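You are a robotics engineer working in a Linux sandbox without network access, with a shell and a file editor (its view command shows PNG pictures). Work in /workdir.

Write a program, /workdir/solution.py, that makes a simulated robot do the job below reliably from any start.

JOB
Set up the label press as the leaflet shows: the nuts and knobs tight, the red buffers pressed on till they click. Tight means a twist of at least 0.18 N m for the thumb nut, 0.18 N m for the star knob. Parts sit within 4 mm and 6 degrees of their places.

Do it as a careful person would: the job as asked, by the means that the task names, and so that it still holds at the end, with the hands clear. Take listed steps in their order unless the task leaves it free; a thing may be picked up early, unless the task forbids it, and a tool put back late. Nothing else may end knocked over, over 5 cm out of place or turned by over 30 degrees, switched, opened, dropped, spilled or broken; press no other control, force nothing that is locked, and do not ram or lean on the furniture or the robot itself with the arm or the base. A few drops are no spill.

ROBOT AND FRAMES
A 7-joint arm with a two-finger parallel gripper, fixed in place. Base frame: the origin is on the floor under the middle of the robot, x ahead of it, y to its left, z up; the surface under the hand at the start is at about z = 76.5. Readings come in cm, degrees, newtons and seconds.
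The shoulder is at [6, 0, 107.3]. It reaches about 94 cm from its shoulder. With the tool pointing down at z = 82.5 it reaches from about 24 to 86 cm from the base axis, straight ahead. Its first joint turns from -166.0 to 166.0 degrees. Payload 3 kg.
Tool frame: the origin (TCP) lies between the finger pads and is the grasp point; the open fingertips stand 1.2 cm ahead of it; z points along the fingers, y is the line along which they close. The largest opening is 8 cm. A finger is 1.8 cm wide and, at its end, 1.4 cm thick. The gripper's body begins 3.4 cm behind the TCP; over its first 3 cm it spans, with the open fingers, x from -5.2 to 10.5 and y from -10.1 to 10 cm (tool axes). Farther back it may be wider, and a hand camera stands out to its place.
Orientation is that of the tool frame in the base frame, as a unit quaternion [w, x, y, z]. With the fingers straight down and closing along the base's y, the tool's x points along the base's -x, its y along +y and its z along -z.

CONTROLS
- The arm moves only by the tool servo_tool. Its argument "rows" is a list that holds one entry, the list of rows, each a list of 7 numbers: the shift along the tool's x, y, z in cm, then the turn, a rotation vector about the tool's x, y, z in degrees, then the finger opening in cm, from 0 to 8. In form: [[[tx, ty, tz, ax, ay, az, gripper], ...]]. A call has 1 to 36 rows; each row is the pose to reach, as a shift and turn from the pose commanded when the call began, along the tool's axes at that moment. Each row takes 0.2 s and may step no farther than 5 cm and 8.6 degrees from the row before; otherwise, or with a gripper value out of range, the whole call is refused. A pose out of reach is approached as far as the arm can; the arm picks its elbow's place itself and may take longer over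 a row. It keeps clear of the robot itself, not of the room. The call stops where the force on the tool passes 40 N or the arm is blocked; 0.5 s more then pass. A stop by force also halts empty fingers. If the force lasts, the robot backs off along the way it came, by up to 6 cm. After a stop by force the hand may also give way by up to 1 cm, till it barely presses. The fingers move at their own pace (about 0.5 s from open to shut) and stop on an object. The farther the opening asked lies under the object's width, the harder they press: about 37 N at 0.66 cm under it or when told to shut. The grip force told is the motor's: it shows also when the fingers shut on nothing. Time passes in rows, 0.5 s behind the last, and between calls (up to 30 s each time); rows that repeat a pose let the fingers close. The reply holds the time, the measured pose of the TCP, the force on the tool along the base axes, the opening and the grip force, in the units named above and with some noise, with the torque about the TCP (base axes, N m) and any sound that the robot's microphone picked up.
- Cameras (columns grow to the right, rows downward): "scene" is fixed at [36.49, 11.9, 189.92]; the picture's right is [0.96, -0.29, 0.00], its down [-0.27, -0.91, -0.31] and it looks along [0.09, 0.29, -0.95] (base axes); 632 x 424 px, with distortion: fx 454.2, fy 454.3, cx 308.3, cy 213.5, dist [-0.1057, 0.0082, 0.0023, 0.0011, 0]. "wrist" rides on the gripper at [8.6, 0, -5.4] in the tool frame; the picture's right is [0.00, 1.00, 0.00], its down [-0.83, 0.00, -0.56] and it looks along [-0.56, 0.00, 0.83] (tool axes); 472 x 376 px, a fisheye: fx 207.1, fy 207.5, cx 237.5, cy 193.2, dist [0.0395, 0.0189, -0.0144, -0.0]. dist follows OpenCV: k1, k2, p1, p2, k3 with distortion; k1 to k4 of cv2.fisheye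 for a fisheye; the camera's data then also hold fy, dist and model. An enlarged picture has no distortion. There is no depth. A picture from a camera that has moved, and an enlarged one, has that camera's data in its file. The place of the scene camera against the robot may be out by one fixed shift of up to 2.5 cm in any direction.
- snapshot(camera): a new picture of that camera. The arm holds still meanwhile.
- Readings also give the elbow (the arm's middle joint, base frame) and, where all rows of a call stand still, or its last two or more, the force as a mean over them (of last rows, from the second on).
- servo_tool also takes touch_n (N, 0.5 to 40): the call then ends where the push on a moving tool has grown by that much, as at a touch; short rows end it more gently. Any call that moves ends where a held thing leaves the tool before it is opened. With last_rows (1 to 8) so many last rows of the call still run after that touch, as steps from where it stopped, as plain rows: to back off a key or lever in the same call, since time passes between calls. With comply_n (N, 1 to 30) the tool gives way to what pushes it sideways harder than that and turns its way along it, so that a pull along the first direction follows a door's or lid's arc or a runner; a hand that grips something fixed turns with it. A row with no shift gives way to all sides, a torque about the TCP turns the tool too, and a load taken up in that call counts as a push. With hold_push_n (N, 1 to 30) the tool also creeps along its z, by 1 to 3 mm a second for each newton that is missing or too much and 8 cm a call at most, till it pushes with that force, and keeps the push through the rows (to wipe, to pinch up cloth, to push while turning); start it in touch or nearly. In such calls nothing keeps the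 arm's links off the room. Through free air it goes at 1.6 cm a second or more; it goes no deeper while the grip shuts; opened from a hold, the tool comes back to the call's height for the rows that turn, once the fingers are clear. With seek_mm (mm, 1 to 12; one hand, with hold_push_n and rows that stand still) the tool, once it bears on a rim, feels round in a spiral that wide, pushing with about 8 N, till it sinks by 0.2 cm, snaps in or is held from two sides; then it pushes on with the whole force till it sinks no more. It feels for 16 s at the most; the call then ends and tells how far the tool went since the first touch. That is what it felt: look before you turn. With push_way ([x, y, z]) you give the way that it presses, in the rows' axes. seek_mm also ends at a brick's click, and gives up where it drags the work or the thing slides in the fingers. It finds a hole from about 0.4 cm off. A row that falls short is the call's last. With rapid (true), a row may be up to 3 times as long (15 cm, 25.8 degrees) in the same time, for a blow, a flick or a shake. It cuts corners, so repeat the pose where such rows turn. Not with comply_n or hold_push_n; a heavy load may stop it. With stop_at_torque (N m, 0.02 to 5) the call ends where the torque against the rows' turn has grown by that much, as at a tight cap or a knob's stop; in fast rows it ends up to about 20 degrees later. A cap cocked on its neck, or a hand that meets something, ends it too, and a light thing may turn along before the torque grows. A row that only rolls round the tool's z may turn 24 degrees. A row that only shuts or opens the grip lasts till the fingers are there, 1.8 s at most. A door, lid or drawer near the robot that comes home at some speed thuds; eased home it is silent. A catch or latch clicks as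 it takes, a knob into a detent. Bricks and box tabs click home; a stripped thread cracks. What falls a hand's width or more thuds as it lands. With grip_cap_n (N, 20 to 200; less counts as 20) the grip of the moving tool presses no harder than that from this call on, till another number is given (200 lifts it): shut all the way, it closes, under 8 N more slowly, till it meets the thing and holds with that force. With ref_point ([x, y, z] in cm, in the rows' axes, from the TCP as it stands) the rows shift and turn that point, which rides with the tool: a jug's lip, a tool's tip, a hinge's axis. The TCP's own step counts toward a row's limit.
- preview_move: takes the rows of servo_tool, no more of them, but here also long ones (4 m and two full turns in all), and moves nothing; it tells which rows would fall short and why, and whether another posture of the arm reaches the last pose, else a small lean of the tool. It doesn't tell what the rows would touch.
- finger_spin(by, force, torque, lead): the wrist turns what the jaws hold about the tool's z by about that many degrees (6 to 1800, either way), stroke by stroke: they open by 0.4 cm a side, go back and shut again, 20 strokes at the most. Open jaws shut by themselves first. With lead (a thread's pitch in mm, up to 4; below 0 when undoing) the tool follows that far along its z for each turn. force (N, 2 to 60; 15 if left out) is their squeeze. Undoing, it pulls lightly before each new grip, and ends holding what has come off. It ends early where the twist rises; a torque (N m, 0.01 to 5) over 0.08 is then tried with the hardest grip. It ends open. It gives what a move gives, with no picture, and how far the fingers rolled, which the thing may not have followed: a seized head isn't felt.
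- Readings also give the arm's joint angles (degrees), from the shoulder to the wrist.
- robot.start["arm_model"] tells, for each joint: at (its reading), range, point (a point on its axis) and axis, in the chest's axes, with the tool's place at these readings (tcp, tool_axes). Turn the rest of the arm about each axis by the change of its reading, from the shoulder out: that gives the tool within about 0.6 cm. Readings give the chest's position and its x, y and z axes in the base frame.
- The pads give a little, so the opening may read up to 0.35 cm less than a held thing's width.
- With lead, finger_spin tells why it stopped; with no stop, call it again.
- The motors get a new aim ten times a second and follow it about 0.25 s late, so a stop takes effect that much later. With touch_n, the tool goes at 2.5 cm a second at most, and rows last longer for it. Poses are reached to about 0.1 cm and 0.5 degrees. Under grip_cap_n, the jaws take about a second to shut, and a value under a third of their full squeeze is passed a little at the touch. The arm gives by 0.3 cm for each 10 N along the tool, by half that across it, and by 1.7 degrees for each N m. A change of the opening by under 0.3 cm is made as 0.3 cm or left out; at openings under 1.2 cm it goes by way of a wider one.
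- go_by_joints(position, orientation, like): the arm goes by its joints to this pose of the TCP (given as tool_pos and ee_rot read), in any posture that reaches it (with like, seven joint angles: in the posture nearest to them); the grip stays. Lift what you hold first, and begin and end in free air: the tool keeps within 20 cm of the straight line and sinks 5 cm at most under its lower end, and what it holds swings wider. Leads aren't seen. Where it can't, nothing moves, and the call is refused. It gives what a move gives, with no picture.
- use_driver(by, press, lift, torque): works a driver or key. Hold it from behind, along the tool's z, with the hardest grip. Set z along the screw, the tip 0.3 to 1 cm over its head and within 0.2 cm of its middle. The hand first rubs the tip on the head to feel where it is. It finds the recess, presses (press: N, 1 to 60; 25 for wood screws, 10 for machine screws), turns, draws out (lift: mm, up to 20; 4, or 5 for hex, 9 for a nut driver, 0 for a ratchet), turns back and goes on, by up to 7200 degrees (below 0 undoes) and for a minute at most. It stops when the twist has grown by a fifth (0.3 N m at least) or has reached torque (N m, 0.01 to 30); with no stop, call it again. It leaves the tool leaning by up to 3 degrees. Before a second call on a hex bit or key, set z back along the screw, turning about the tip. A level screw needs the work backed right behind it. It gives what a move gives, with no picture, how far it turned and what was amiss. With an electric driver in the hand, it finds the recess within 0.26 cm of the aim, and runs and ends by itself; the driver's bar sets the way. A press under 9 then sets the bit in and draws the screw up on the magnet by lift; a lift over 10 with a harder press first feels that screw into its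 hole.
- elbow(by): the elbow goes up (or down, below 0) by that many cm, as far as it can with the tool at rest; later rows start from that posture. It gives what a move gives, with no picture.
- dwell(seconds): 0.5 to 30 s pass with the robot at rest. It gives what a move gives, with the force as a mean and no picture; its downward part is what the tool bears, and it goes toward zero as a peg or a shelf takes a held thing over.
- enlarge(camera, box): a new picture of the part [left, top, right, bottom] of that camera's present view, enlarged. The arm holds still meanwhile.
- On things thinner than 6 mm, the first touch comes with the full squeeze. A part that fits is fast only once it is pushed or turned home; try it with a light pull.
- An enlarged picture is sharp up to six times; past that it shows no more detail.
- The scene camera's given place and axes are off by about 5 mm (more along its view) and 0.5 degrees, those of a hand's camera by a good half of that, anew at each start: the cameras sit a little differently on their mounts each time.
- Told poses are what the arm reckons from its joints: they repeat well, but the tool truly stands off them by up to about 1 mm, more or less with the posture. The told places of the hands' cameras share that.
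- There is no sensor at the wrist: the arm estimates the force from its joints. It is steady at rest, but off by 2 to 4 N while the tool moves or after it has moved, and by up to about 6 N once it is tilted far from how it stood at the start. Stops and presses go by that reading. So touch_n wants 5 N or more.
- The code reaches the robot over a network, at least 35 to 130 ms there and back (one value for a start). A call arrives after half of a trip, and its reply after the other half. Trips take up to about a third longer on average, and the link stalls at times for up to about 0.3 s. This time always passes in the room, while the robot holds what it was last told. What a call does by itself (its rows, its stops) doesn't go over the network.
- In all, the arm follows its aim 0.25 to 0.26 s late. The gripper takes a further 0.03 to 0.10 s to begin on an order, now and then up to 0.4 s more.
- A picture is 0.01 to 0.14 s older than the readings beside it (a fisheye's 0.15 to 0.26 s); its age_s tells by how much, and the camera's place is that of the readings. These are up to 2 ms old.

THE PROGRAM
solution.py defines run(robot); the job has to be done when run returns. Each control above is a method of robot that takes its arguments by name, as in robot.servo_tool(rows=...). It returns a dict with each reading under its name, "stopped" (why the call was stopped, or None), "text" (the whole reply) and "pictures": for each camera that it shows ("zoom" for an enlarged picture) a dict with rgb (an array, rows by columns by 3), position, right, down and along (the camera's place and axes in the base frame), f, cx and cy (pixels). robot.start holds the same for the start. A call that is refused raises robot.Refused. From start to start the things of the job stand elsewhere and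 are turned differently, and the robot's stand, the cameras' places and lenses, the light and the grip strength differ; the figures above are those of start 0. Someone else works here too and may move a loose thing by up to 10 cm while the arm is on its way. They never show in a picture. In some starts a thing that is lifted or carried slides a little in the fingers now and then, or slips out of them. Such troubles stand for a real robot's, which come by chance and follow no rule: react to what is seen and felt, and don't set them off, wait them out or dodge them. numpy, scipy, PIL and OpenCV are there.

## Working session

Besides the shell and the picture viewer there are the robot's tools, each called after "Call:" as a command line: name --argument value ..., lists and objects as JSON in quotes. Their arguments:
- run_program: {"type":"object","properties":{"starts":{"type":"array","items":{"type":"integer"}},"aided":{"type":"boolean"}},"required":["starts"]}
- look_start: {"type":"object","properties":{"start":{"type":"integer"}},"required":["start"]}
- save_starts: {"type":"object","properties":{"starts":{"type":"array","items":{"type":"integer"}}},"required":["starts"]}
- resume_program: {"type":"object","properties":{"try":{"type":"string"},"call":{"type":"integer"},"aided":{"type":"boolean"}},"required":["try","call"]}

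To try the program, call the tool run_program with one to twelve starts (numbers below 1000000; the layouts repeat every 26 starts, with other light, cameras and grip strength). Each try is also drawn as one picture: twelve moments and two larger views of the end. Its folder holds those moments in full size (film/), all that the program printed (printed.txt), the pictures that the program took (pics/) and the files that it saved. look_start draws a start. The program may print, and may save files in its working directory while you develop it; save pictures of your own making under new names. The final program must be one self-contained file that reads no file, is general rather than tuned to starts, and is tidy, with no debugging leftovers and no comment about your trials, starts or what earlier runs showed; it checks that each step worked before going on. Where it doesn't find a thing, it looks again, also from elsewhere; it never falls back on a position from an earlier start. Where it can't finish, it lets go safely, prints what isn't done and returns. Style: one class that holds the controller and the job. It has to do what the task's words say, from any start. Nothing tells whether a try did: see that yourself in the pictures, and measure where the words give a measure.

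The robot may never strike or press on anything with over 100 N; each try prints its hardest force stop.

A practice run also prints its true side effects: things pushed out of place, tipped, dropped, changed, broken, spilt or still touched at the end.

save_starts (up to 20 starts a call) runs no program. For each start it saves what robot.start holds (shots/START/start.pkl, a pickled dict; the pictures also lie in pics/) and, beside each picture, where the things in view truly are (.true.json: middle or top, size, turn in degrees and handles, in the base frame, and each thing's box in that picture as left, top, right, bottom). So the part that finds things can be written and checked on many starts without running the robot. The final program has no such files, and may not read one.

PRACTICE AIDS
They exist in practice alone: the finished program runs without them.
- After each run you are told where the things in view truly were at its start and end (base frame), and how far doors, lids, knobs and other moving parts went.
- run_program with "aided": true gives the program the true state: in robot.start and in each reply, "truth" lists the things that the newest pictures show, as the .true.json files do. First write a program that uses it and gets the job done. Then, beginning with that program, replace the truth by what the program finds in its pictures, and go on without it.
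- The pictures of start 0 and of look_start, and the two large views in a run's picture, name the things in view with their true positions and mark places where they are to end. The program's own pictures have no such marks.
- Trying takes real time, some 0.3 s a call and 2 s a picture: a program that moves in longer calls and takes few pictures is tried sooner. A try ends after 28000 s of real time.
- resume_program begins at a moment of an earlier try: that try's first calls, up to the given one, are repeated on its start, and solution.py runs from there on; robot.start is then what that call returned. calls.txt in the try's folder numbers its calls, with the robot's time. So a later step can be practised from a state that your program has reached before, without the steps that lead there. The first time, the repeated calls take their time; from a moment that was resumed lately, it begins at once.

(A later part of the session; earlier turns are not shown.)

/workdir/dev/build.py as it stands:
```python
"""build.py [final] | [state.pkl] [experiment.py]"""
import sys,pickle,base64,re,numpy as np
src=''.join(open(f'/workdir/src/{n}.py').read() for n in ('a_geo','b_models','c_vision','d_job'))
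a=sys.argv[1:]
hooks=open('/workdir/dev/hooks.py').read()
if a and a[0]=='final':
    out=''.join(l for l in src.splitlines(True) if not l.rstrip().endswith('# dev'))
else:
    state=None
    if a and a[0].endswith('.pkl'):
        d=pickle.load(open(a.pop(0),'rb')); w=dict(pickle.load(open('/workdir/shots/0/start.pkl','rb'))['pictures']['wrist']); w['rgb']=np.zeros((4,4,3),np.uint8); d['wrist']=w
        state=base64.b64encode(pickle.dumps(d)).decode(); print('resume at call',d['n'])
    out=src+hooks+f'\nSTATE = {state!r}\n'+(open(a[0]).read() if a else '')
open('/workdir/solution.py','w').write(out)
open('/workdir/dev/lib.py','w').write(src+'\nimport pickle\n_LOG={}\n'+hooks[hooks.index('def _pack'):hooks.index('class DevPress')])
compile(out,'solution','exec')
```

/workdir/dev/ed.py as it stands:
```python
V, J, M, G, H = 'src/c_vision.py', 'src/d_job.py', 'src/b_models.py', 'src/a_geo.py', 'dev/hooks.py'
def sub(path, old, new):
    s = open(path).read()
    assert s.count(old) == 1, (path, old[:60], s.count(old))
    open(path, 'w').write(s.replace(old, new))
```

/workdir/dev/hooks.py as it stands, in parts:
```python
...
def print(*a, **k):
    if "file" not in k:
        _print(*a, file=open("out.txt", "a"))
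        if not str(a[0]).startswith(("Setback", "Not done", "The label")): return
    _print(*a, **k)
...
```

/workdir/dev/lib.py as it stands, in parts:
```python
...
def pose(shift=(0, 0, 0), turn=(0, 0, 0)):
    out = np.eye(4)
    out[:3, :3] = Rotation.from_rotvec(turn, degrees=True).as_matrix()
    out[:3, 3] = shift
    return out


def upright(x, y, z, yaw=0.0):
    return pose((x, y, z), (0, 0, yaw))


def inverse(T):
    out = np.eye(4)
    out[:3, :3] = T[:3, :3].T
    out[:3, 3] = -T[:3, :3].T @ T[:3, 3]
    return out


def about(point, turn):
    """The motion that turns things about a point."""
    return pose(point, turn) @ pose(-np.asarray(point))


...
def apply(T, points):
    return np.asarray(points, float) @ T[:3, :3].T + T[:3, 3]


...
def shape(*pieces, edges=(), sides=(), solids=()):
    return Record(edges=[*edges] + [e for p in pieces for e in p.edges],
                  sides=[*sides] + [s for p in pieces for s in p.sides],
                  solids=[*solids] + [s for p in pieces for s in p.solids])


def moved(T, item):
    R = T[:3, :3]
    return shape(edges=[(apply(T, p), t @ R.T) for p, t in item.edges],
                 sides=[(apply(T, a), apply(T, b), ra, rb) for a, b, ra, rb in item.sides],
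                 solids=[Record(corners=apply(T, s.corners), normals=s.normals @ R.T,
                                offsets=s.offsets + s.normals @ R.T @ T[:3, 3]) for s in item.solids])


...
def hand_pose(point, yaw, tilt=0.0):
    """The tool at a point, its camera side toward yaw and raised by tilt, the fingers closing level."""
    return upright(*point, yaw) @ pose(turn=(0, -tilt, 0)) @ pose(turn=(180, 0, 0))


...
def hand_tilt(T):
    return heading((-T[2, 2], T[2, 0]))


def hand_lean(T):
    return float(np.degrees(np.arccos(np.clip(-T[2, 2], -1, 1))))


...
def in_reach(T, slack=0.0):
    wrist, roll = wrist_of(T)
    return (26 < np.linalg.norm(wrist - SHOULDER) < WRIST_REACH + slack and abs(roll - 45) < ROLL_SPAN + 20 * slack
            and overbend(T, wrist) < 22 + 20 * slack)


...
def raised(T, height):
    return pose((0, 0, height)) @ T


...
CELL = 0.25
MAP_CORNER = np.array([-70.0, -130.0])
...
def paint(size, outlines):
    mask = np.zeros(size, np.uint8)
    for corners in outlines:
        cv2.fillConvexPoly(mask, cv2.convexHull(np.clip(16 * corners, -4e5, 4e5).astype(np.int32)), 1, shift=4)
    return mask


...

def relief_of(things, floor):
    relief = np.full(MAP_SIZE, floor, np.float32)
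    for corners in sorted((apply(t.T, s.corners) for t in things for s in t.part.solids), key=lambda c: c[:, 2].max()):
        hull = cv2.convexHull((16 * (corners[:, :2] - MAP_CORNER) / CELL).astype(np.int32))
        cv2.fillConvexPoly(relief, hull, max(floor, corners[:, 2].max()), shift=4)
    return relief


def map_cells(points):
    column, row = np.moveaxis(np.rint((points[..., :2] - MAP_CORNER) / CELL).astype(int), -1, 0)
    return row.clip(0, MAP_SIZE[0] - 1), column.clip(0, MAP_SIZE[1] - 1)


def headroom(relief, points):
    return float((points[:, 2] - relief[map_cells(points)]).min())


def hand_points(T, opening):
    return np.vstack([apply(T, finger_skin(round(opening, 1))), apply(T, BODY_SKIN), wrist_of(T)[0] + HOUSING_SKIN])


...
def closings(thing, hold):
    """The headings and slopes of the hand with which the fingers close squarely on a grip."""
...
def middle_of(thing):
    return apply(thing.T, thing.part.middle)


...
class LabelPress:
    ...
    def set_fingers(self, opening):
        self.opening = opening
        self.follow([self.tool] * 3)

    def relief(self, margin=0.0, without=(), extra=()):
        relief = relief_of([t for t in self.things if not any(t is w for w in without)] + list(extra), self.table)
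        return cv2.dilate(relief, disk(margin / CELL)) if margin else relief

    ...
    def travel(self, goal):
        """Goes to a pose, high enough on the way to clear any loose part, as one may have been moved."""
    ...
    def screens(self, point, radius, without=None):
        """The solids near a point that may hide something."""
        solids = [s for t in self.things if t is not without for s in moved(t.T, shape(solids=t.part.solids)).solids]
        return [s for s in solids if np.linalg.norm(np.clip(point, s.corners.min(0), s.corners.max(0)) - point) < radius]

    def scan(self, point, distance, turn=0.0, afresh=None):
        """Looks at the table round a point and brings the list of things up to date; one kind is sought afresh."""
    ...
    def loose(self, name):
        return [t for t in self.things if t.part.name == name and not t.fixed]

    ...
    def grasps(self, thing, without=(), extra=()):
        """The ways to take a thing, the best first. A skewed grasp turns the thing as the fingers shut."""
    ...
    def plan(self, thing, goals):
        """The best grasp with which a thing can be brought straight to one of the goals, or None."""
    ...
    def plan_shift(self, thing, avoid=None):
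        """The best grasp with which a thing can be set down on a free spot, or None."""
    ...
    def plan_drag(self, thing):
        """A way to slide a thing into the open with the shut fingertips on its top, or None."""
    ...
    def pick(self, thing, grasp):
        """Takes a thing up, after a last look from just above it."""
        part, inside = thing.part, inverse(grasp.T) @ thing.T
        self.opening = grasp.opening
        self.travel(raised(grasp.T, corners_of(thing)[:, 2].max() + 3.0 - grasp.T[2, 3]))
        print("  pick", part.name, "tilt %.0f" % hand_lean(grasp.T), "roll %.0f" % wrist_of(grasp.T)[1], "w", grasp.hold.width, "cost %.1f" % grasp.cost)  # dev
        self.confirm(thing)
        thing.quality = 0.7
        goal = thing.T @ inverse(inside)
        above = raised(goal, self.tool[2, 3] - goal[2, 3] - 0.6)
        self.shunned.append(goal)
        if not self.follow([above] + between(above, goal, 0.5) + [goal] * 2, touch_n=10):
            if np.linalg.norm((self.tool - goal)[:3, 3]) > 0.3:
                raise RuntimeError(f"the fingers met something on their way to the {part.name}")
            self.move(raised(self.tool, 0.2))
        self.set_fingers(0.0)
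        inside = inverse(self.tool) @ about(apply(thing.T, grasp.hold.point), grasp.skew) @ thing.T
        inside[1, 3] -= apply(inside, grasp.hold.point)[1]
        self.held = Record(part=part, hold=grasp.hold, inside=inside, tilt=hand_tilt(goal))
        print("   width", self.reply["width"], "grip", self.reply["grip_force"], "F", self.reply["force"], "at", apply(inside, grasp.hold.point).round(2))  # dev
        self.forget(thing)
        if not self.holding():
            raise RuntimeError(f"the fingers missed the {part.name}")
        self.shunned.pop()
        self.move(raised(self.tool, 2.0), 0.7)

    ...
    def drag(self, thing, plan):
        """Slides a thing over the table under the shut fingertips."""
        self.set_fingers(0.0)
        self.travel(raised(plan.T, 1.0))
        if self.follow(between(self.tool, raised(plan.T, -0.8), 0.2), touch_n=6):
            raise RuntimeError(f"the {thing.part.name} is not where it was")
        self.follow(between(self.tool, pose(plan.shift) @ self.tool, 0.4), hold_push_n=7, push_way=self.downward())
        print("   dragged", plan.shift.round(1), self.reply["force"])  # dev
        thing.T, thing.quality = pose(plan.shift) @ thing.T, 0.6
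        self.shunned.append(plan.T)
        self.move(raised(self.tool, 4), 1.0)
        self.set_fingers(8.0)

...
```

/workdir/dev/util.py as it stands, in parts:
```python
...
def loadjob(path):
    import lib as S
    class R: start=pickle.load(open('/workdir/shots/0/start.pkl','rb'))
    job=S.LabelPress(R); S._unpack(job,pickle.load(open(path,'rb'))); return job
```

```bash
cd /workdir; tail -32 runs/026_start104/out.txt | cut -c1-220; echo ======; sed -n '/STEP 7/,$p' runs/026_start109/out.txt | cut -c1-200 | head -90
```

```text
   lowered: gap 1.13 off [-0.03  0.03] [-0.2 -0.6 -0.1] F [-0.5, -2.1, -2.6] 
   push: gap 1.13 off [0.05 0.08] F [-0.6, -2.4, 4.5]
   stopped: stopped in row 3: it sank and bears again, or is held from two sides; the commanded pose is now the measured one 219.2
   seek: gap 0.08 off [-0.36  0.07] F [-1.3, -1.5, -2.0] []
   centred [ 0.2  -0.31] [-0.03 -0.09]
   placed support 0.88 [0.02 0.05 0.06] [ 0.2 -0.2  0.3]
STEP 3 strap t 226.9 call 132 cpu 46
  pick strap tilt 0 roll 75 w 6.2 cost 0.7
  confirm strap support 1.00 [0.03 0.09 0.01] []
   width 6.16 grip 33.1 F [-0.7, -1.3, -1.3] at [0.01 0.   0.94]
   in hand 0.88 [ 0.04  0.   -0.04 -0.02 -0.51 -0.  ] | free 0.88 [ 0.11  0.   -0.1 ] [-0.1 -0.3 -0.1] 
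   over: entry 1.60 off [0.01 0.08]
   lowered: gap 0.05 off [ 0.08 -0.02] [-0.  -0.4 -0.1] F [1.2, -0.9, 2.0] 
   placed support 0.94 [-0.   -0.02  0.1 ] [ 0.1 -0.1 -0.1]
STEP 4 strap t 264.4 call 153 cpu 54
  shifting strap
  pick strap tilt 35 roll 141 w 2.2 cost 6.7
  confirm strap support 0.00 [0. 0. 0.] []
Setback: the strap is not where it was
STEP 4 strap t 279.6 call 163 cpu 59
Setback: the strap can't be taken where it lies
STEP 4 strap t 297.1 call 170 cpu 71
Setback: the strap can't be taken where it lies
STEP 4 strap t 314.6 call 177 cpu 82
Setback: the strap can't be taken where it lies
STEP 4 strap t 332.6 call 184 cpu 95
Setback: the strap can't be taken where it lies
STEP 4 strap t 350.2 call 191 cpu 106
Setback: the strap can't be taken where it lies
STEP 4 strap t 368.2 call 198 cpu 118
Setback: the strap can't be taken where it lies
Not done: strap, nut, nut, platen, buffer, buffer, peg, peg, screen, clamp, knob, knob, pot, squeegee
======
STEP 7 platen t 726.0 call 322 cpu 71
  pick platen tilt 10 roll 120 w 5.6 cost 6.0
  confirm platen support 0.97 [-0.04 -0.06 -0.  ] []
   width 5.55 grip 32.4 F [-1.3, -0.7, 2.8] at [0.22 0.   1.34]
   stopped: stopped in row 9: the held thing left the tool; the commanded pose is now the measured one 745.4
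Setback: the platen slipped out of the fingers
STEP 7 platen t 750.6 call 338 cpu 79
  examined platen support 0.96 merit 0.99 [62.5 18.  77.2] tilt 19
     truth [([62.5, 18.0, 77.2], 19)]
Setback: the platen is not where it was
STEP 7 platen t 796.6 call 356 cpu 99
Setback: the platen is not where it was
STEP 7 platen t 815.6 call 365 cpu 106
Setback: the platen is not where it was
STEP 7 platen t 834.6 call 374 cpu 113
Setback: the platen is not where it was
STEP 7 platen t 854.1 call 383 cpu 120
Setback: the platen is not where it was
   straightened [-6.2, -11.2, -1.9, 124.5, -0.4, 66.9, -7.8] None
STEP 7 platen t 879.6 call 394 cpu 127
Setback: the platen is not where it was
Not done: platen, buffer, buffer, peg, peg, screen, clamp, knob, knob, pot, squeegee
```

```bash
cd /workdir && ls runs/026_start109/f3[2-9]*jpg; grep -E "^(35[0-9]|36[0-4]) " runs/026_start109/log.txt | cut -c1-330; python3 -c "
import cv2,glob,numpy as np
a=cv2.imread(glob.glob('runs/026_start109/f3[45]*examine*jpg')[0]); b=cv2.imread(sorted(glob.glob('runs/026_start104/f16*scan.jpg'))[0]); print(a.shape,b.shape)
cv2.imwrite('dev/m1.png',np.hstack([a,b]))"
```

```text
runs/026_start109/f322_sits_nut.jpg
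runs/026_start109/f325_scan.jpg
runs/026_start109/f328_pick_platen.jpg
runs/026_start109/f338_scan.jpg
runs/026_start109/f347_examine_platen.jpg
runs/026_start109/f356_scan.jpg
runs/026_start109/f365_scan.jpg
runs/026_start109/f374_scan.jpg
runs/026_start109/f383_scan.jpg
runs/026_start109/f394_scan.jpg
350 servo_tool {'rows': 13} -> time: 788.6 | tool_pos: [62.37, 18.0, 82.05] | ee_rot: [0.001, 0.991, -0.132, -0.002] | force: [-0.9, 0.0, -0.8] | torque: [-0.09, -0.05, -0.23] | width: 0.0 | grip_force: 25.1 | joint angles: [-22.3, 38.6, 40.3, 115.5, -38.8, 40.2, -121.9] | joints allow a turn about the tool's z of: [300.0, -100.
351 servo_tool {'rows': 9, 'touch_n': 6} -> time: 791.0 | tool_pos: [62.47, 17.99, 80.31] | ee_rot: [-0.001, 0.992, -0.129, 0.0] | force: [-0.5, -0.2, 0.0] | torque: [0.05, 0.05, -0.12] | width: 0.0 | grip_force: 25.1 | joint angles: [-21.1, 40.6, 38.6, 114.9, -40.6, 38.5, -121.3] | joints allow a turn about the tool's z of: [30
352 servo_tool {'rows': 3} -> time: 792.4 | tool_pos: [62.46, 18.02, 80.34] | ee_rot: [-0.001, 0.992, -0.129, 0.0] | force: [-0.5, 0.0, -0.2] | mean force: [-0.47, 0.03, -0.17] | torque: [0.0, -0.01, -0.09] | width: 1.99 | grip_force: 0.0 | joint angles: [-21.0, 40.7, 38.6, 114.9, -40.5, 38.6, -121.2] | joints allow a turn about
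353 servo_tool {'rows': 6} -> time: 794.1 | tool_pos: [62.44, 18.0, 86.42] | ee_rot: [-0.001, 0.992, -0.129, 0.0] | force: [-0.2, -0.7, -1.0] | torque: [0.0, 0.0, -0.18] | width: 1.99 | grip_force: 0.0 | joint angles: [-25.4, 33.8, 44.5, 116.4, -34.4, 43.5, -125.0] | joints allow a turn about the tool's z of: [300.0, -100.0]
354 preview_move {'rows': 8} -> every row is in reach
355 servo_tool {'rows': 9} -> time: 796.6 | tool_pos: [55.71, 19.83, 99.13] | ee_rot: [0.016, 0.984, -0.129, 0.122] | force: [-0.9, -0.1, 0.1] | mean force: [-1.18, -0.34, 0.35] | torque: [-0.01, -0.1, -0.13] | width: 1.99 | grip_force: 0.0 | joint angles: [-36.8, -1.1, 59.8, 135.3, -13.5, 34.8, -131.5] | joints allow a turn abo
356 enlarge {'camera': 'wrist', 'box': [111, 0, 361, 250]} -> 1.18 times; it has an f, cx and cy of its own
357 servo_tool {'rows': 3} -> time: 804.8 | tool_pos: [55.72, 19.83, 99.13] | ee_rot: [0.016, 0.984, -0.129, 0.122] | force: [-0.9, -0.1, 0.1] | mean force: [-0.9, -0.16, 0.11] | torque: [-0.02, -0.11, -0.12] | width: 0.0 | grip_force: 24.7 | joint angles: [-36.8, -1.1, 59.8, 135.3, -13.5, 34.8, -131.5] | joints allow a turn abo
358 preview_move {'rows': 9} -> every row is in reach
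359 servo_tool {'rows': 10} -> time: 807.4 | tool_pos: [62.45, 17.94, 82.07] | ee_rot: [0.0, 0.992, -0.13, 0.001] | force: [0.2, -0.6, -0.5] | torque: [0.04, 0.02, -0.01] | width: 0.0 | grip_force: 25.1 | joint angles: [-24.2, 39.7, 42.4, 115.3, -41.2, 40.9, -120.8] | joints allow a turn about the tool's z of: [300.0, -100.0]
360 servo_tool {'rows': 10, 'touch_n': 6} -> time: 810.0 | tool_pos: [62.46, 17.98, 80.24] | ee_rot: [0.0, 0.992, -0.13, 0.0] | force: [-0.4, -1.0, 0.4] | torque: [0.0, 0.1, -0.1] | width: 0.0 | grip_force: 24.8 | joint angles: [-22.8, 41.7, 40.5, 114.7, -42.8, 39.5, -119.8] | joints allow a turn about the tool's z of: [300.0, -
361 servo_tool {'rows': 3} -> time: 811.4 | tool_pos: [62.46, 17.99, 80.24] | ee_rot: [0.0, 0.992, -0.13, 0.0] | force: [-0.5, -1.1, 0.4] | mean force: [-0.46, -1.03, 0.46] | torque: [0.01, 0.09, -0.1] | width: 1.99 | grip_force: 0.1 | joint angles: [-22.8, 41.7, 40.5, 114.7, -42.8, 39.5, -119.8] | joints allow a turn about the 
362 servo_tool {'rows': 6} -> time: 813.1 | tool_pos: [62.45, 18.03, 86.5] | ee_rot: [0.0, 0.992, -0.13, 0.001] | force: [-0.7, -0.5, -0.8] | torque: [-0.05, -0.06, -0.13] | width: 1.99 | grip_force: 0.2 | joint angles: [-27.3, 34.8, 46.6, 116.2, -36.5, 44.3, -123.6] | joints allow a turn about the tool's z of: [300.0, -100.0]
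363 preview_move {'rows': 8} -> every row is in reach
364 servo_tool {'rows': 9} -> time: 815.6 | tool_pos: [55.75, 19.81, 99.15] | ee_rot: [0.015, 0.984, -0.131, 0.117] | force: [-0.3, -0.9, -0.7] | mean force: [-0.53, -1.36, -0.49] | torque: [0.02, -0.05, -0.17] | width: 1.99 | grip_force: 0.0 | joint angles: [-42.0, -1.0, 65.0, 135.0, -12.7, 35.3, -132.1] | joints allow a turn a
(472, 1416, 3) (472, 472, 3)
```

View /workdir/dev/m1.png

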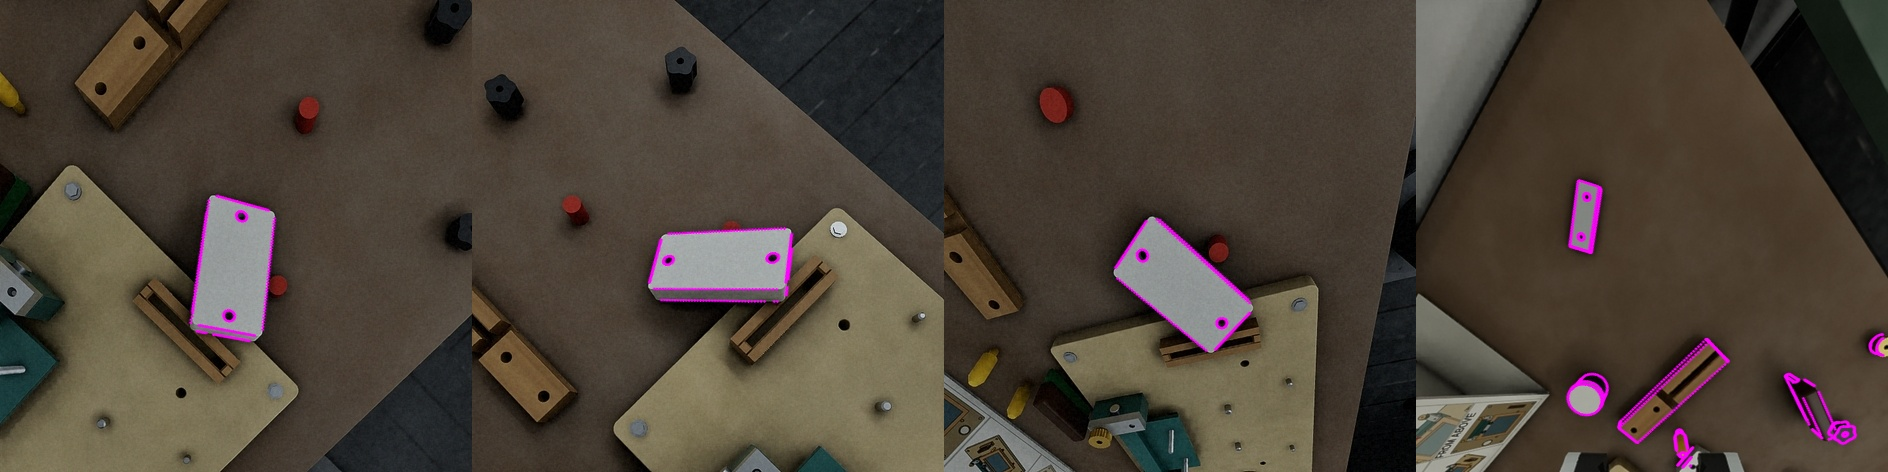

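```bash
cd /workdir && for r in 112 119; do echo == $r; grep -B9 -A7 "arm slipped" runs/026_start$r/out.txt | cut -c1-170; done; echo == 113; grep -B5 -A8 "has turned" runs/026_start113/out.txt | cut -c1-170; echo == 117; sed -n '/CHAOS drop squeegee/,$p' runs/026_start117/out.txt | cut -c1-170; echo == 109; grep -B3 -A12 "CHAOS drop" runs/026_start109/out.txt | cut -c1-170
```

```text
== 112
   in hand 0.90 [ 0.    0.01 -0.02 -0.1  -0.29  0.44] | free 0.91 [ 0.02  0.02 -0.03] [-0.1 -0.1  0.4] 
   over: entry 4.60 off [-0.02 -0.03]
   lowered: gap 0.03 off [ 0.07 -0.  ] [ 0.  -0.2 -0.1] F [1.9, 1.4, -0.1] 
   placed support 0.91 [0.04 0.02 0.  ] [ 0.  -0.   0.1]
STEP 2 arm t 183.5 call 106 cpu 41
  pick arm tilt 0 roll 56 w 2.3 cost 0.8
  confirm arm support 0.78 [-0.01  0.02  0.05] [-420, -455]
   width 2.38 grip 28.9 F [2.5, 0.1, 0.5] at [-0.02  0.    1.01]
   stopped: stopped in row 4: the held thing left the tool; the commanded pose is now the measured one 201.8
Setback: the arm slipped out of the fingers
   straightened [48.6, -18.9, -0.8, 136.4, -0.1, 62.4, 47.6] None
STEP 2 arm t 213.5 call 122 cpu 48
  pick arm tilt 0 roll 57 w 2.3 cost 0.8
  confirm arm support 0.77 [-0.03  0.01  0.22] [-416, -440]
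   width 2.38 grip 29.2 F [1.7, 0.2, 1.8] at [-0.    0.    0.96]
   in hand 0.94 [ 0.    0.03 -0.02  0.23  0.08 -0.18] | free 0.95 [ 0.01  0.01 -0.07] [ 0.6 -0.  -0.1] 
   over: entry 1.76 off [-0.06 -0.03]
== 119
  confirm arm support 0.83 [-0.03  0.1   0.21] [-460, -491]
   width 2.38 grip 40.0 F [0.2, -0.5, 0.4] at [-0.03  0.    1.05]
CHAOS drop arm board [-33.3  -1.2   4.6]
Setback: CHAOS slip
STEP 2 arm t 167.0 call 106 cpu 28
  pick arm tilt 0 roll 44 w 2.3 cost 0.8
  confirm arm support 0.82 [-0.01  0.12  0.23] [-447, -457]
   width 2.38 grip 40.4 F [-1.2, -0.6, -0.8] at [-0.02  0.    0.93]
   stopped: stopped in row 3: the held thing left the tool; the commanded pose is now the measured one 183.7
Setback: the arm slipped out of the fingers
STEP 2 arm t 188.8 call 122 cpu 35
  pick arm tilt 0 roll 45 w 2.3 cost 0.8
  confirm arm support 0.82 [0.   0.05 0.21] [-452, -480]
   width 2.38 grip 39.6 F [-0.1, 0.6, -0.4] at [0.   0.   0.99]
   in hand 0.95 [-0.02 -0.02 -0.01  0.19  0.13  0.43] | free 0.94 [-0.02 -0.03 -0.03] [0.4 0.1 0.4] 
   over: entry 1.76 off [-0.    0.03]
   lowered: gap -0.01 off [-0.    0.08] [ 0.  -0.1 -0.2] F [1.4, 1.0, -3.3] 
== 113
   stopped: stopped in row 3: it sank and bears again, or is held from two sides; the commanded pose is now the measured one 779.6
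   seek: gap 0.34 off [0.06 0.  ] F [-1.4, -1.7, 2.1] []
   stopped: stopped in row 3: it sank and bears again, or is held from two sides; the commanded pose is now the measured one 785.8
   seek: gap 0.32 off [0.06 0.01] F [-2.7, -1.7, 4.3] []
   in hand 0.35 [ 0.07  0.02  0.    0.03 -0.08  0.  ] | free 1.00 [-0.05  0.03 -0.15] [  0.3 -25.9   0.1] SLID
Setback: the buffer has turned in the fingers
   in hand 1.00 [ 0.01 -0.    0.   -0.   -0.18 -0.  ] | free 1.00 [ 0.02 -0.   -0.  ] [ 0.  -0.2  0. ] 
   lowered: gap 0.07 off [ 0.03 -0.04] [-0.  -0.  -0.2] F [-1.4, -1.3, 0.6] 
STEP 8 buffer t 802.4 call 355 cpu 85
  pick buffer tilt 0 roll -13 w 1.6 cost 0.2
  confirm buffer support 0.92 [ 0.07  0.05 -0.  ] [-24, -24]
   width 1.36 grip 39.4 F [-1.8, 0.9, 2.0] at [0.04 0.   0.19]
   in hand 0.73 [-0.07  0.   -0.02  0.07 -0.08  0.  ] | free 0.73 [ 0.03  0.   -0.09] [ 0.   1.2 -0. ] 
   over: entry 0.78 off [0.   0.04]
== 117
CHAOS drop squeegee board [26.2 26.1 10. ]
Setback: CHAOS slip
STEP 17 squeegee t 1692.9 call 773 cpu 145
  shifting squeegee
  pick squeegee tilt 25 roll 183 w 5.42 cost 9.9
  confirm squeegee support 0.99 [ 0.04 -0.05 -0.67] []
   width 3.43 grip 36.1 F [-1.1, 0.7, 3.8] at [-0.76  0.    1.63]
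Setback: the fingers missed the squeegee
STEP 17 squeegee t 1720.8 call 787 cpu 149
  shifting squeegee
  pick squeegee tilt 35 roll 179 w 5.42 cost 13.7
  confirm squeegee support 0.99 [ 0.03 -0.06 -0.84] []
   width 5.39 grip 35.8 F [-0.7, -0.4, 0.1] at [-0.83  0.    1.18]
   in hand 0.88 [-0.04 -0.02  0.01  0.27  0.29  0.36] | free 0.90 [-0.05 -0.03  0.03] [0.  0.2 0.2] 
   lowered: gap -0.09 off [-0.03 -0.09] [-0.2 -0.1 -0. ] F [-0.1, -0.7, 1.2] 
STEP 17 squeegee t 1748.3 call 805 cpu 152
  shifting squeegee
  pick squeegee tilt 10 roll 103 w 5.42 cost 7.5
  confirm squeegee support 0.31 [-0.06 -0.24  1.53] []
Setback: the squeegee is not where it was
STEP 17 squeegee t 1769.7 call 815 cpu 165
  examined squeegee support 0.74 merit 0.74 [59.3 24.1 75.3] tilt 91
     truth [([59.3, 24.0, 75.4], 90)]
  shifting squeegee
  pick squeegee tilt 10 roll -92 w 5.42 cost 7.6
  confirm squeegee support 0.77 [ 0.1  -0.01  0.16] []
   width 5.42 grip 36.1 F [0.1, 1.3, -0.2] at [0.09 0.   0.74]
   in hand 0.90 [-0.11 -0.02 -0.02  0.93 -0.24  0.39] | free 0.87 [-0.03 -0.04 -0.08] [0.9 0.  0.4] 
   lowered: gap -0.02 off [0.02 0.03] [ 0.5  0.2 -0.1] F [2.4, 1.8, 1.4] 
STEP 17 squeegee t 1838.2 call 843 cpu 184
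  pick squeegee tilt 70 roll -22 w 1.8 cost 8.0
  confirm squeegee support 0.91 [ 0.04  0.06 -0.07] []
   width 1.77 grip 36.3 F [3.1, 3.2, -0.7] at [-0.21  0.    0.13]
   in hand 0.88 [-0.01 -0.01 -0.03  0.09 -0.09  0.03] | free 0.87 [ 0.02 -0.02 -0.06] [0.2 0.  0.1] 
   over: entry 1.60 off [-0.01 -0.01]
   lowered: gap 0.11 off [-0.02 -0.02] [ 0.2 -0.1 -0.4] F [0.2, 0.9, 0.3] 
   placed support 0.82 [ 0.03 -0.04  0.08] [-0.6 -0.5  0. ]
The label press is set up.
== 109
  confirm block support 0.94 [-0.    0.07 -0.07] [-125, -125]
   width 6.19 grip 31.9 F [-0.9, 0.4, -0.2] at [-0.03  0.   -0.01]
   stopped: stopped in row 4: the held thing left the tool; the commanded pose is now the measured one 156.6
CHAOS drop block board [29.7 -3.5  7.8]
Setback: CHAOS slip
STEP 1 block t 166.3 call 104 cpu 33
  pick block tilt 0 roll 75 w 6.2 cost 0.0
  confirm block support 0.96 [-0.01  0.03 -0.22] [-133, -133]
   width 6.19 grip 31.7 F [-0.3, -0.2, -0.1] at [-0.04 -0.   -0.01]
   in hand 0.93 [-0.05 -0.01 -0.02  0.09  0.09 -0.25] | free 0.94 [-0.02 -0.01 -0.04] [ 0.1  0.6 -0.2] 
   over: entry 4.60 off [ 0.02 -0.  ]
   lowered: gap 0.04 off [ 0.02 -0.03] [ 0.1  0.2 -0.1] F [-1.5, 0.0, 0.0] 
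   placed support 0.92 [ 0.04 -0.    0.02] [ 0.1 -0.2  0.2]
STEP 2 arm t 199.0 call 125 cpu 35
  pick arm tilt 0 roll 75 w 2.3 cost 0.8
  confirm arm support 0.68 [0.02 0.04 0.05] [-329, -346]
```

```bash
cd /workdir && grep -h -E "firm \[" runs/026_start112/out.txt runs/026_start119/out.txt runs/026_start109/out.txt | cut -c1-260; grep -h "spin:" runs/026_start112/out.txt | cut -c1-330; cat runs/026_start112/printed.txt | head; cat runs/026_start*/out.txt | grep -c "not firm"; cat runs/02[46]_start*/out.txt | grep "firm \[" | awk '{print $NF}' | sort -n | sed -n '1p;$p'
```

```text
   firm [2.51, 2.51, 2.51, 2.49, 2.45, 2.35, 2.34, 2.34, 2.34, 2.34, 2.34, 2.39, 2.46] [0.21, 0.23, 0.16, 0.31, 0.19, 0.07, 0.16, 0.4, 0.26, 0.22, 0.59, 0.48, 0.2] [-2.6, -2.2, -1.2] 29.2
   firm [2.35, 2.35, 2.35, 2.35, 2.35, 2.35, 2.35, 2.35, 2.35, 2.35, 2.35, 2.35, 2.35, 2.35, 2.35, 2.35, 2.35, 2.35, 2.35, 2.35, 2.35, 2.35, 2.44, 2.51] [0.32, 0.21, 0.2, 0.16, 0.16, 0.2, 0.1, 0.08, 0.11, 0.29, -0.02, 0.13, 0.23, 0.16, 0.06, 0.09, 0.16, 0.19, 
   firm [2.97, 2.97, 2.95, 2.95, 2.94, 2.93, 2.9, 2.83, 2.83, 2.83, 2.83, 2.83, 2.83, 2.83, 2.83, 2.83, 2.83, 2.83, 2.83, 2.83, 2.9, 2.98] [-0.01, 0.24, 0.21, 0.01, 0.17, 0.12, 0.06, 0.12, 0.29, -0.01, 0.26, -0.03, 0.15, -0.11, 0.23, 0.26, 0.31, 0.3, 0.41, 0.4
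   firm [3.02, 3.02, 3.02, 3.02, 3.02, 3.02, 3.02, 3.02, 3.02, 3.02, 3.02, 3.02, 3.02, 3.02, 3.02, 3.02, 3.02, 3.02, 3.0, 2.93, 2.81, 2.81, 2.81] [0.0, 0.14, 0.13, 0.04, 0.17, 0.25, 0.03, 0.16, 0.21, 0.12, 0.0, 0.16, 0.24, 0.2, 0.22, 0.23, 0.12, 0.23, 0.06, -0
   firm [2.5, 2.5, 2.5, 2.5, 2.5, 2.5, 2.5, 2.48, 2.5, 2.48, 2.44, 2.37, 2.31, 2.33, 2.33, 2.33, 2.34, 2.39, 2.43] [0.12, 0.19, 0.27, 0.29, 0.31, 0.3, 0.36, 0.27, 0.39, 0.58, 0.08, 0.11, 0.23, 0.59, 0.63, 0.53, 0.44, 0.27, 0.3] [-6.7, -1.1, 2.5] 39.8
   firm [2.34, 2.34, 2.34, 2.34, 2.34, 2.34, 2.34, 2.34, 2.34, 2.34, 2.34, 2.34, 2.34, 2.34, 2.34, 2.34, 2.34, 2.34, 2.34, 2.34, 2.34, 2.34, 2.38, 2.46] [0.17, 0.08, 0.22, 0.23, 0.14, 0.19, 0.28, 0.15, 0.14, 0.33, 0.15, 0.18, 0.16, 0.16, 0.21, 0.23, 0.14, 0.24
   firm [3.02, 3.02, 3.02, 3.02, 3.02, 3.02, 3.02, 3.02, 3.02, 3.02, 3.02, 3.02, 3.02, 3.02, 3.02, 3.02, 3.02, 3.02, 3.02, 2.98, 2.9, 2.81, 2.81, 2.81, 2.81] [0.13, 0.19, 0.29, 0.22, 0.19, 0.28, 0.26, 0.11, 0.04, 0.21, 0.15, 0.09, 0.23, 0.08, 0.34, 0.29, 0.35,
   firm [2.9, 2.9, 2.89, 2.81, 2.81, 2.81, 2.81, 2.81, 2.81, 2.81, 2.81, 2.81, 2.81, 2.81, 2.81, 2.81, 2.81, 2.81, 2.81, 2.81, 2.81, 2.81, 2.81, 2.81] [0.34, 0.23, 0.01, 0.18, 0.04, 0.06, 0.07, 0.16, 0.22, 0.06, 0.1, 0.28, 0.18, 0.18, 0.03, 0.2, 0.25, 0.17, 0.
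   firm [2.34, 2.34, 2.34, 2.34, 2.34, 2.34, 2.34, 2.34, 2.34, 2.34, 2.34, 2.34, 2.34, 2.34, 2.34, 2.34, 2.34, 2.34, 2.34, 2.34, 2.34, 2.36, 2.43] [-0.12, -0.11, -0.13, -0.2, -0.19, -0.14, -0.07, -0.17, -0.07, -0.13, -0.06, -0.12, -0.06, -0.03, -0.15, -0.03, 0
   firm [2.34, 2.34, 2.34, 2.34, 2.34, 2.34, 2.34, 2.34, 2.34, 2.34, 2.34, 2.34, 2.34, 2.34, 2.34, 2.34, 2.34, 2.34, 2.34, 2.36, 2.43] [-0.13, -0.04, -0.14, -0.03, -0.04, -0.07, -0.1, -0.17, -0.07, -0.12, -0.06, -0.04, -0.06, -0.1, -0.08, -0.05, 0.01, 0.03, 0.
   spin: at [-0.07  0.09  1.65] [30.5, 34.1, 1.6, 109.6, -2.6, 36.1, 12.2] ['fingers rolled: 880.0', 'strokes: 6'] 436.5
   spin: at [-0.06  0.07  1.55] [25.3, 34.5, 6.7, 109.4, -5.4, 36.4, 13.6] ['fingers rolled: 880.0', 'strokes: 6'] 495.6
   spin: at [-0.07 -0.02  1.66] [42.9, 32.2, 4.6, 113.4, -3.4, 34.5, 12.5] ['fingers rolled: 880.0', 'strokes: 6'] 631.2
   spin: at [-0.11 -0.01  1.62] [40.4, 32.4, 7.2, 113.3, -6.4, 34.8, 14.6] ['fingers rolled: 880.0', 'strokes: 6'] 690.6
   spin: at [-0.1   0.02  1.72] [43.4, 24.4, -7.8, 126.7, 6.8, 29.0, 6.4] ['fingers rolled: 880.0', 'strokes: 6'] 1184.5
   spin: at [-0.05  0.02  1.59] [42.5, 24.6, -7.0, 126.5, 6.4, 29.2, 6.7] ['fingers rolled: 880.0', 'strokes: 6'] 1245.2
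   spin: at [-0.04  0.05  1.87] [51.4, 23.3, -8.4, 128.5, 6.4, 28.4, 7.1] ['fingers rolled: 880.0', 'strokes: 6'] 1398.2
   spin: at [-0.06  0.03  1.94] [51.3, 23.2, -8.3, 128.6, 5.8, 28.2, 7.0] ['fingers rolled: 880.0', 'strokes: 6'] 1460.2
Setback: CHAOS slip
Setback: the arm slipped out of the fingers
Setback: the screen is not where it was
Setback: CHAOS slip
Setback: CHAOS slip
The label press is set up.
0
22.6
43.6
```

```bash
cd /workdir && python3 - <<'EOF'
import glob,re,ast,numpy as np
rows=[]
for f in sorted(glob.glob('runs/02[146]_start*/out.txt')+glob.glob('runs/01[79]_start*/out.txt')):
    for l in open(f):
        m=re.match(r'\s+firm (\[.*?\]) (\[.*?\]) (\[.*?\]) ([\d.]+)',l)
        if m:
            w,t=ast.literal_eval(m[1]),ast.literal_eval(m[2]); g=float(m[4])
            rows.append((f[5:17],'nut' if w[-1]<2.7 else 'knob',g,len(w),w[-1]-min(w),np.mean(t[-3:]),np.median(t[:-4]) if len(t)>9 else np.nan, w,t))
for kind in ('nut','knob'):
    for lo,hi in ((20,27),(27,32),(32,37),(37,45)):
        r=[x for x in rows if x[1]==kind and lo<=x[2]<hi]
        if r: print(kind,lo,hi,len(r),'end %.2f +- %.2f base %.2f'%(np.mean([x[5] for x in r]),np.std([x[5] for x in r]),np.nanmean([x[6] for x in r])),'by width',sum(x[4]>0.09 for x in r))
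for x in rows:
    if x[2]<26: print(x[0],x[1],x[2],x[7][-8:],x[8][-8:],'%.2f'%x[6])
EOF
```

```text
nut 20 27 13 end 0.23 +- 0.11 base 0.02 by width 13
nut 27 32 20 end 0.32 +- 0.08 base 0.06 by width 20
nut 32 37 23 end 0.36 +- 0.11 base 0.02 by width 21
nut 37 45 35 end 0.43 +- 0.10 base 0.05 by width 31
knob 20 27 10 end 0.43 +- 0.15 base -0.00 by width 6
knob 27 32 18 end 0.48 +- 0.10 base 0.04 by width 13
knob 32 37 15 end 0.54 +- 0.11 base -0.02 by width 7
knob 37 45 36 end 0.61 +- 0.10 base 0.04 by width 5
021_start27/ nut 24.6 [2.34, 2.34, 2.34, 2.34, 2.34, 2.34, 2.38, 2.44] [0.04, 0.04, 0.0, 0.09, 0.18, 0.32, 0.28, 0.32] 0.05
021_start27/ nut 24.7 [2.35, 2.35, 2.35, 2.35, 2.35, 2.37, 2.44, 2.51] [0.0, 0.06, 0.15, 0.29, 0.16, 0.34, 0.24, 0.17] 0.04
021_start67/ knob 25.6 [2.82, 2.82, 2.82, 2.82, 2.82, 2.82, 2.85, 2.94] [-0.11, 0.08, 0.16, 0.18, 0.15, 0.26, 0.26, 0.22] -0.16
021_start67/ knob 25.6 [2.82, 2.82, 2.82, 2.82, 2.82, 2.82, 2.88, 2.98] [-0.17, -0.08, 0.04, 0.21, 0.25, 0.26, 0.27, 0.14] -0.23
024_start84/ nut 23.3 [2.51, 2.44, 2.35, 2.35, 2.35, 2.35, 2.44, 2.51] [0.27, 0.0, -0.06, 0.14, 0.43, 0.39, 0.18, 0.25] 0.16
024_start84/ nut 23.0 [2.35, 2.35, 2.35, 2.35, 2.35, 2.38, 2.44, 2.51] [0.36, 0.31, 0.18, 0.19, 0.41, 0.44, 0.62, 0.33] 0.24
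024_start84/ knob 23.0 [3.04, 3.04, 2.99, 2.9, 2.84, 2.84, 2.84, 2.84] [0.39, 0.34, 0.12, 0.31, 0.45, 0.51, 0.81, 0.65] 0.18
024_start84/ knob 22.6 [2.84, 2.84, 2.84, 2.84, 2.84, 2.84, 2.84, 2.95] [0.18, 0.25, 0.33, 0.46, 0.71, 0.56, 0.62, 0.4] 0.14
026_start114 nut 23.0 [2.52, 2.47, 2.4, 2.35, 2.35, 2.35, 2.4, 2.47] [0.04, 0.01, -0.33, 0.02, 0.1, 0.37, 0.09, 0.12] 0.02
026_start114 nut 22.8 [2.35, 2.35, 2.35, 2.35, 2.35, 2.35, 2.42, 2.5] [-0.25, 0.02, 0.07, 0.19, 0.07, 0.17, 0.11, 0.15] -0.06
026_start114 knob 23.2 [2.83, 2.83, 2.83, 2.83, 2.83, 2.83, 2.88, 2.98] [0.02, 0.15, 0.09, 0.04, 0.34, 0.37, 0.44, -0.08] 0.00
026_start114 knob 22.8 [2.83, 2.83, 2.83, 2.83, 2.83, 2.83, 2.86, 2.95] [0.0, 0.09, 0.21, 0.33, 0.52, 0.34, 0.33, 0.4] 0.04
026_start118 knob 24.9 [2.97, 3.01, 3.04, 2.99, 2.92, 2.83, 2.83, 2.83] [0.49, 0.24, 0.34, 0.05, 0.01, 0.38, 0.55, 0.68] -0.04
```

```bash
cd /workdir && python3 - <<'EOF'
import glob,re,ast,numpy as np
rows=[]
for f in sorted(glob.glob('runs/02[146]_start*/out.txt')+glob.glob('runs/01[79]_start*/out.txt')):
    for l in open(f):
        m=re.match(r'\s+firm (\[.*?\]) (\[.*?\]) (\[.*?\]) ([\d.]+)',l)
        if m:
            w,t=np.array(ast.literal_eval(m[1])),np.array(ast.literal_eval(m[2])); g=float(m[4])
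            if w[-1]<2.7 and w[-1]-w.min()>0.09 and len(w)>9:
                k=max(i for i in range(len(w)) if w[i]<w.min()+0.015)
                base=np.median(t[:max(k-4,3)])
                rows.append((g,[t[k+j]-base if 0<=k+j<len(t) else np.nan for j in range(-6,3)],base))
for lo,hi in ((20,27),(27,32),(32,37),(37,45)):
    r=[x for x in rows if lo<=x[0]<hi]
    print(lo,hi,len(r),'grip %.1f'%np.mean([x[0] for x in r]),np.nanmean([x[1] for x in r],0).round(2),'base %.2f'%np.mean([x[2] for x in r]))
print('lever cm',(100*np.nanmean([np.array(x[1])/x[0] for x in rows],0)).round(2))
EOF
```

```text
20 27 13 grip 25.1 [0.05 0.02 0.02 0.03 0.09 0.18 0.24 0.21 0.19] base 0.01
27 32 20 grip 28.6 [-0.    0.02  0.06  0.08  0.13  0.19  0.28  0.3   0.22] base 0.05
32 37 20 grip 34.7 [0.03 0.07 0.09 0.06 0.19 0.24 0.36 0.35 0.3 ] base 0.00
37 45 29 grip 39.7 [0.09 0.09 0.09 0.11 0.21 0.32 0.39 0.41 0.36] base 0.04
lever cm [0.13 0.15 0.21 0.22 0.49 0.72 0.99 1.   0.85]
```

```bash
cd /workdir && export OMP_NUM_THREADS=1 OPENBLAS_NUM_THREADS=1 && cat > /tmp/e3.py <<'EOF'
import sys; sys.path.insert(0,'dev')
from ed import *
sub(M,'''    for corners in sorted((apply(t.T, s.corners) for t in things for s in t.part.solids), key=lambda c: c[:, 2].max()):
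        hull = cv2.convexHull((16 * (corners[:, :2] - MAP_CORNER) / CELL).astype(np.int32))
        cv2.fillConvexPoly(relief, hull, max(floor, corners[:, 2].max()), shift=4)
    return relief
''','''    for s in (s for thing in things for s in solids_of(thing)):
        at = (s.corners[:, :2] - MAP_CORNER) / CELL
        low, high = at.min(0).astype(int).clip(0), at.max(0).astype(int).clip(0) + 2
        patch = relief[low[1]:high[1], low[0]:high[0]]
        inside, up = paint(patch.shape, [at - low]) > 0, s.normals[:, 2] > 0.5
        places = MAP_CORNER + CELL * (low + np.argwhere(inside)[:, ::-1])
        heights = (s.offsets[up] - places @ s.normals[up, :2].T) / s.normals[up, 2]
        patch[inside] = np.maximum(patch[inside], heights.min(1, initial=s.corners[:, 2].max()))
    return relief
''')
sub(M,'''def relief_of(things, floor):''','''def solids_of(thing):
    return moved(thing.T, shape(solids=thing.part.solids)).solids


def relief_of(things, floor):''')
sub(J,'''for s in moved(t.T, shape(solids=t.part.solids)).solids]
        return''','''for s in solids_of(t)]
        return''')
sub(J,'''        self.set_fingers(0.0)
        self.travel(raised(plan.T, 1.0))
''','''        self.set_fingers(0.0)
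        self.travel(raised(plan.T, 1.0))
        self.shunned.append(plan.T)
''')
sub(J,'''        thing.T, thing.quality = pose(plan.shift) @ thing.T, 0.6
        self.shunned.append(plan.T)
''','''        thing.T, thing.quality = pose(plan.shift) @ thing.T, 0.6
''')
EOF
python3 /tmp/e3.py && python3 dev/build.py && cat > dev/t19.py <<'EOF'
import sys,time; sys.path.insert(0,'dev')
from util import *
import lib as S
job=loadjob('runs/026_start109/state_356_step7.pkl')
t=time.time(); r=job.relief(); print('relief',time.time()-t)
th=job.loose('platen')[0]; print(th.T.round(2),th.quality)
t=time.time(); g=job.grasps(th); print(len(g),time.time()-t)
for x in g[:5]: print(round(x.cost,1),x.hold.point,round(S.hand_tilt(x.T)),round(S.hand_lean(x.T)),x.T[:3,3].round(1),x.opening)
p=job.plan_shift(th); print(p and p.cost)
p=job.plan_drag(th); print(p and (p.cost,p.T[:3,3],p.shift))
print([(t.part.name,S.middle_of(t).round(1)) for t in job.things if not t.fixed and np.linalg.norm(S.middle_of(t)-S.middle_of(th))<12])
EOF
python3 dev/t19.py
```

```text
relief 0.014314413070678711
[[ 0.96  0.18  0.23 62.37]
 [-0.12  0.97 -0.23 18.16]
 [-0.26  0.19  0.95 76.44]
 [ 0.    0.    0.    1.  ]] 2.0
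0 0.31173181533813477
None
(np.float64(3.6272093557265546), array([62.94347906, 17.580569  , 79.410702  ]), array([ 2.59807621, -1.5       ,  0.        ]))
[('platen', array([62.5, 18. , 77.2])), ('buffer', array([61.4, 14.3, 75.4]))]
```

```bash
cd /workdir && export OMP_NUM_THREADS=1 OPENBLAS_NUM_THREADS=1 && cat >> dev/t19.py <<'EOF'
from lib import *
relief=job.relief(); others=job.relief(0,[th])
for hold in th.part.grips:
    point=apply(th.T,hold.point); opening=hold.width+1.4
    for (yaw,slope) in closings(th,hold):
        for tilt in (0,20):
            axes=upright(0,0,0,yaw); level=hand_pose(point,yaw,tilt); T=about(point,slope*axes[:3,0])@level
            pts=hand_points(T,opening); h=pts[:,2]-relief[map_cells(pts)]
            print(hold.point,round(yaw),round(slope),tilt,in_reach(T),'least %.2f others %.2f'%(0.16-h.min(),0.16-headroom(others,pts)),apply(inverse(T),pts[h.argmin()]).round(1), 'y dot',(T[:3,1]@th.T[:3,1]).round(2))
EOF
python3 dev/t19.py | tail -22
```

```text
(np.float64(3.6272093557265546), array([62.94347906, 17.580569  , 79.410702  ]), array([ 2.59807621, -1.5       ,  0.        ]))
[('platen', array([62.5, 18. , 77.2])), ('buffer', array([61.4, 14.3, 75.4]))]
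[0.  0.  0.8] -10 11 0 True least 2.53 others 1.43 [-1.   3.3  1.2] y dot -1.0
[0.  0.  0.8] -10 11 20 True least 2.68 others 1.69 [-1.   3.3  1.2] y dot -1.0
[0.  0.  0.8] -190 -11 0 True least 2.53 others 1.43 [ 1.  -3.3  1.2] y dot 1.0
[0.  0.  0.8] -190 -11 20 True least 2.38 others 1.55 [-1.  -3.3  1.2] y dot 1.0
[2.5 0.  0.8] -10 11 0 True least 2.52 others 0.27 [-1.   3.3  1.2] y dot -1.0
[2.5 0.  0.8] -10 11 20 True least 2.60 others 0.54 [-1.   3.3  1.3] y dot -1.0
[2.5 0.  0.8] -190 -11 0 True least 2.52 others 0.27 [ 1.  -3.3  1.2] y dot 1.0
[2.5 0.  0.8] -190 -11 20 True least 2.37 others 0.54 [-0.7 -3.3  1.2] y dot 1.0
[-2.5  0.   0.8] -10 11 0 True least 2.49 others 0.90 [-1.   3.3  1.2] y dot -1.0
[-2.5  0.   0.8] -10 11 20 True least 2.69 others 0.96 [-1.   3.3  1.3] y dot -1.0
[-2.5  0.   0.8] -190 -11 0 True least 2.49 others 0.90 [ 1.  -3.3  1.2] y dot 1.0
[-2.5  0.   0.8] -190 -11 20 True least 2.33 others 0.63 [-1.  -3.3  1.2] y dot 1.0
[4.6 0.  0.8] -10 11 0 True least 2.53 others 0.82 [-1.   3.3  1.2] y dot -1.0
[4.6 0.  0.8] -10 11 20 True least 2.61 others 1.08 [-1.   3.3  1.3] y dot -1.0
[4.6 0.  0.8] -190 -11 0 True least 2.53 others 0.82 [ 1.  -3.3  1.2] y dot 1.0
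[4.6 0.  0.8] -190 -11 20 True least 2.38 others 1.08 [-0.7 -3.3  1.2] y dot 1.0
[-4.6  0.   0.8] -10 11 0 True least 2.42 others 0.42 [-0.7  3.3  1.2] y dot -1.0
[-4.6  0.   0.8] -10 11 20 True least 2.68 others 0.68 [-1.   3.3  1.2] y dot -1.0
[-4.6  0.   0.8] -190 -11 0 True least 2.42 others 0.42 [ 0.7 -3.3  1.2] y dot 1.0
[-4.6  0.   0.8] -190 -11 20 True least 2.38 others 0.68 [-1.  -3.3  1.2] y dot 1.0
```

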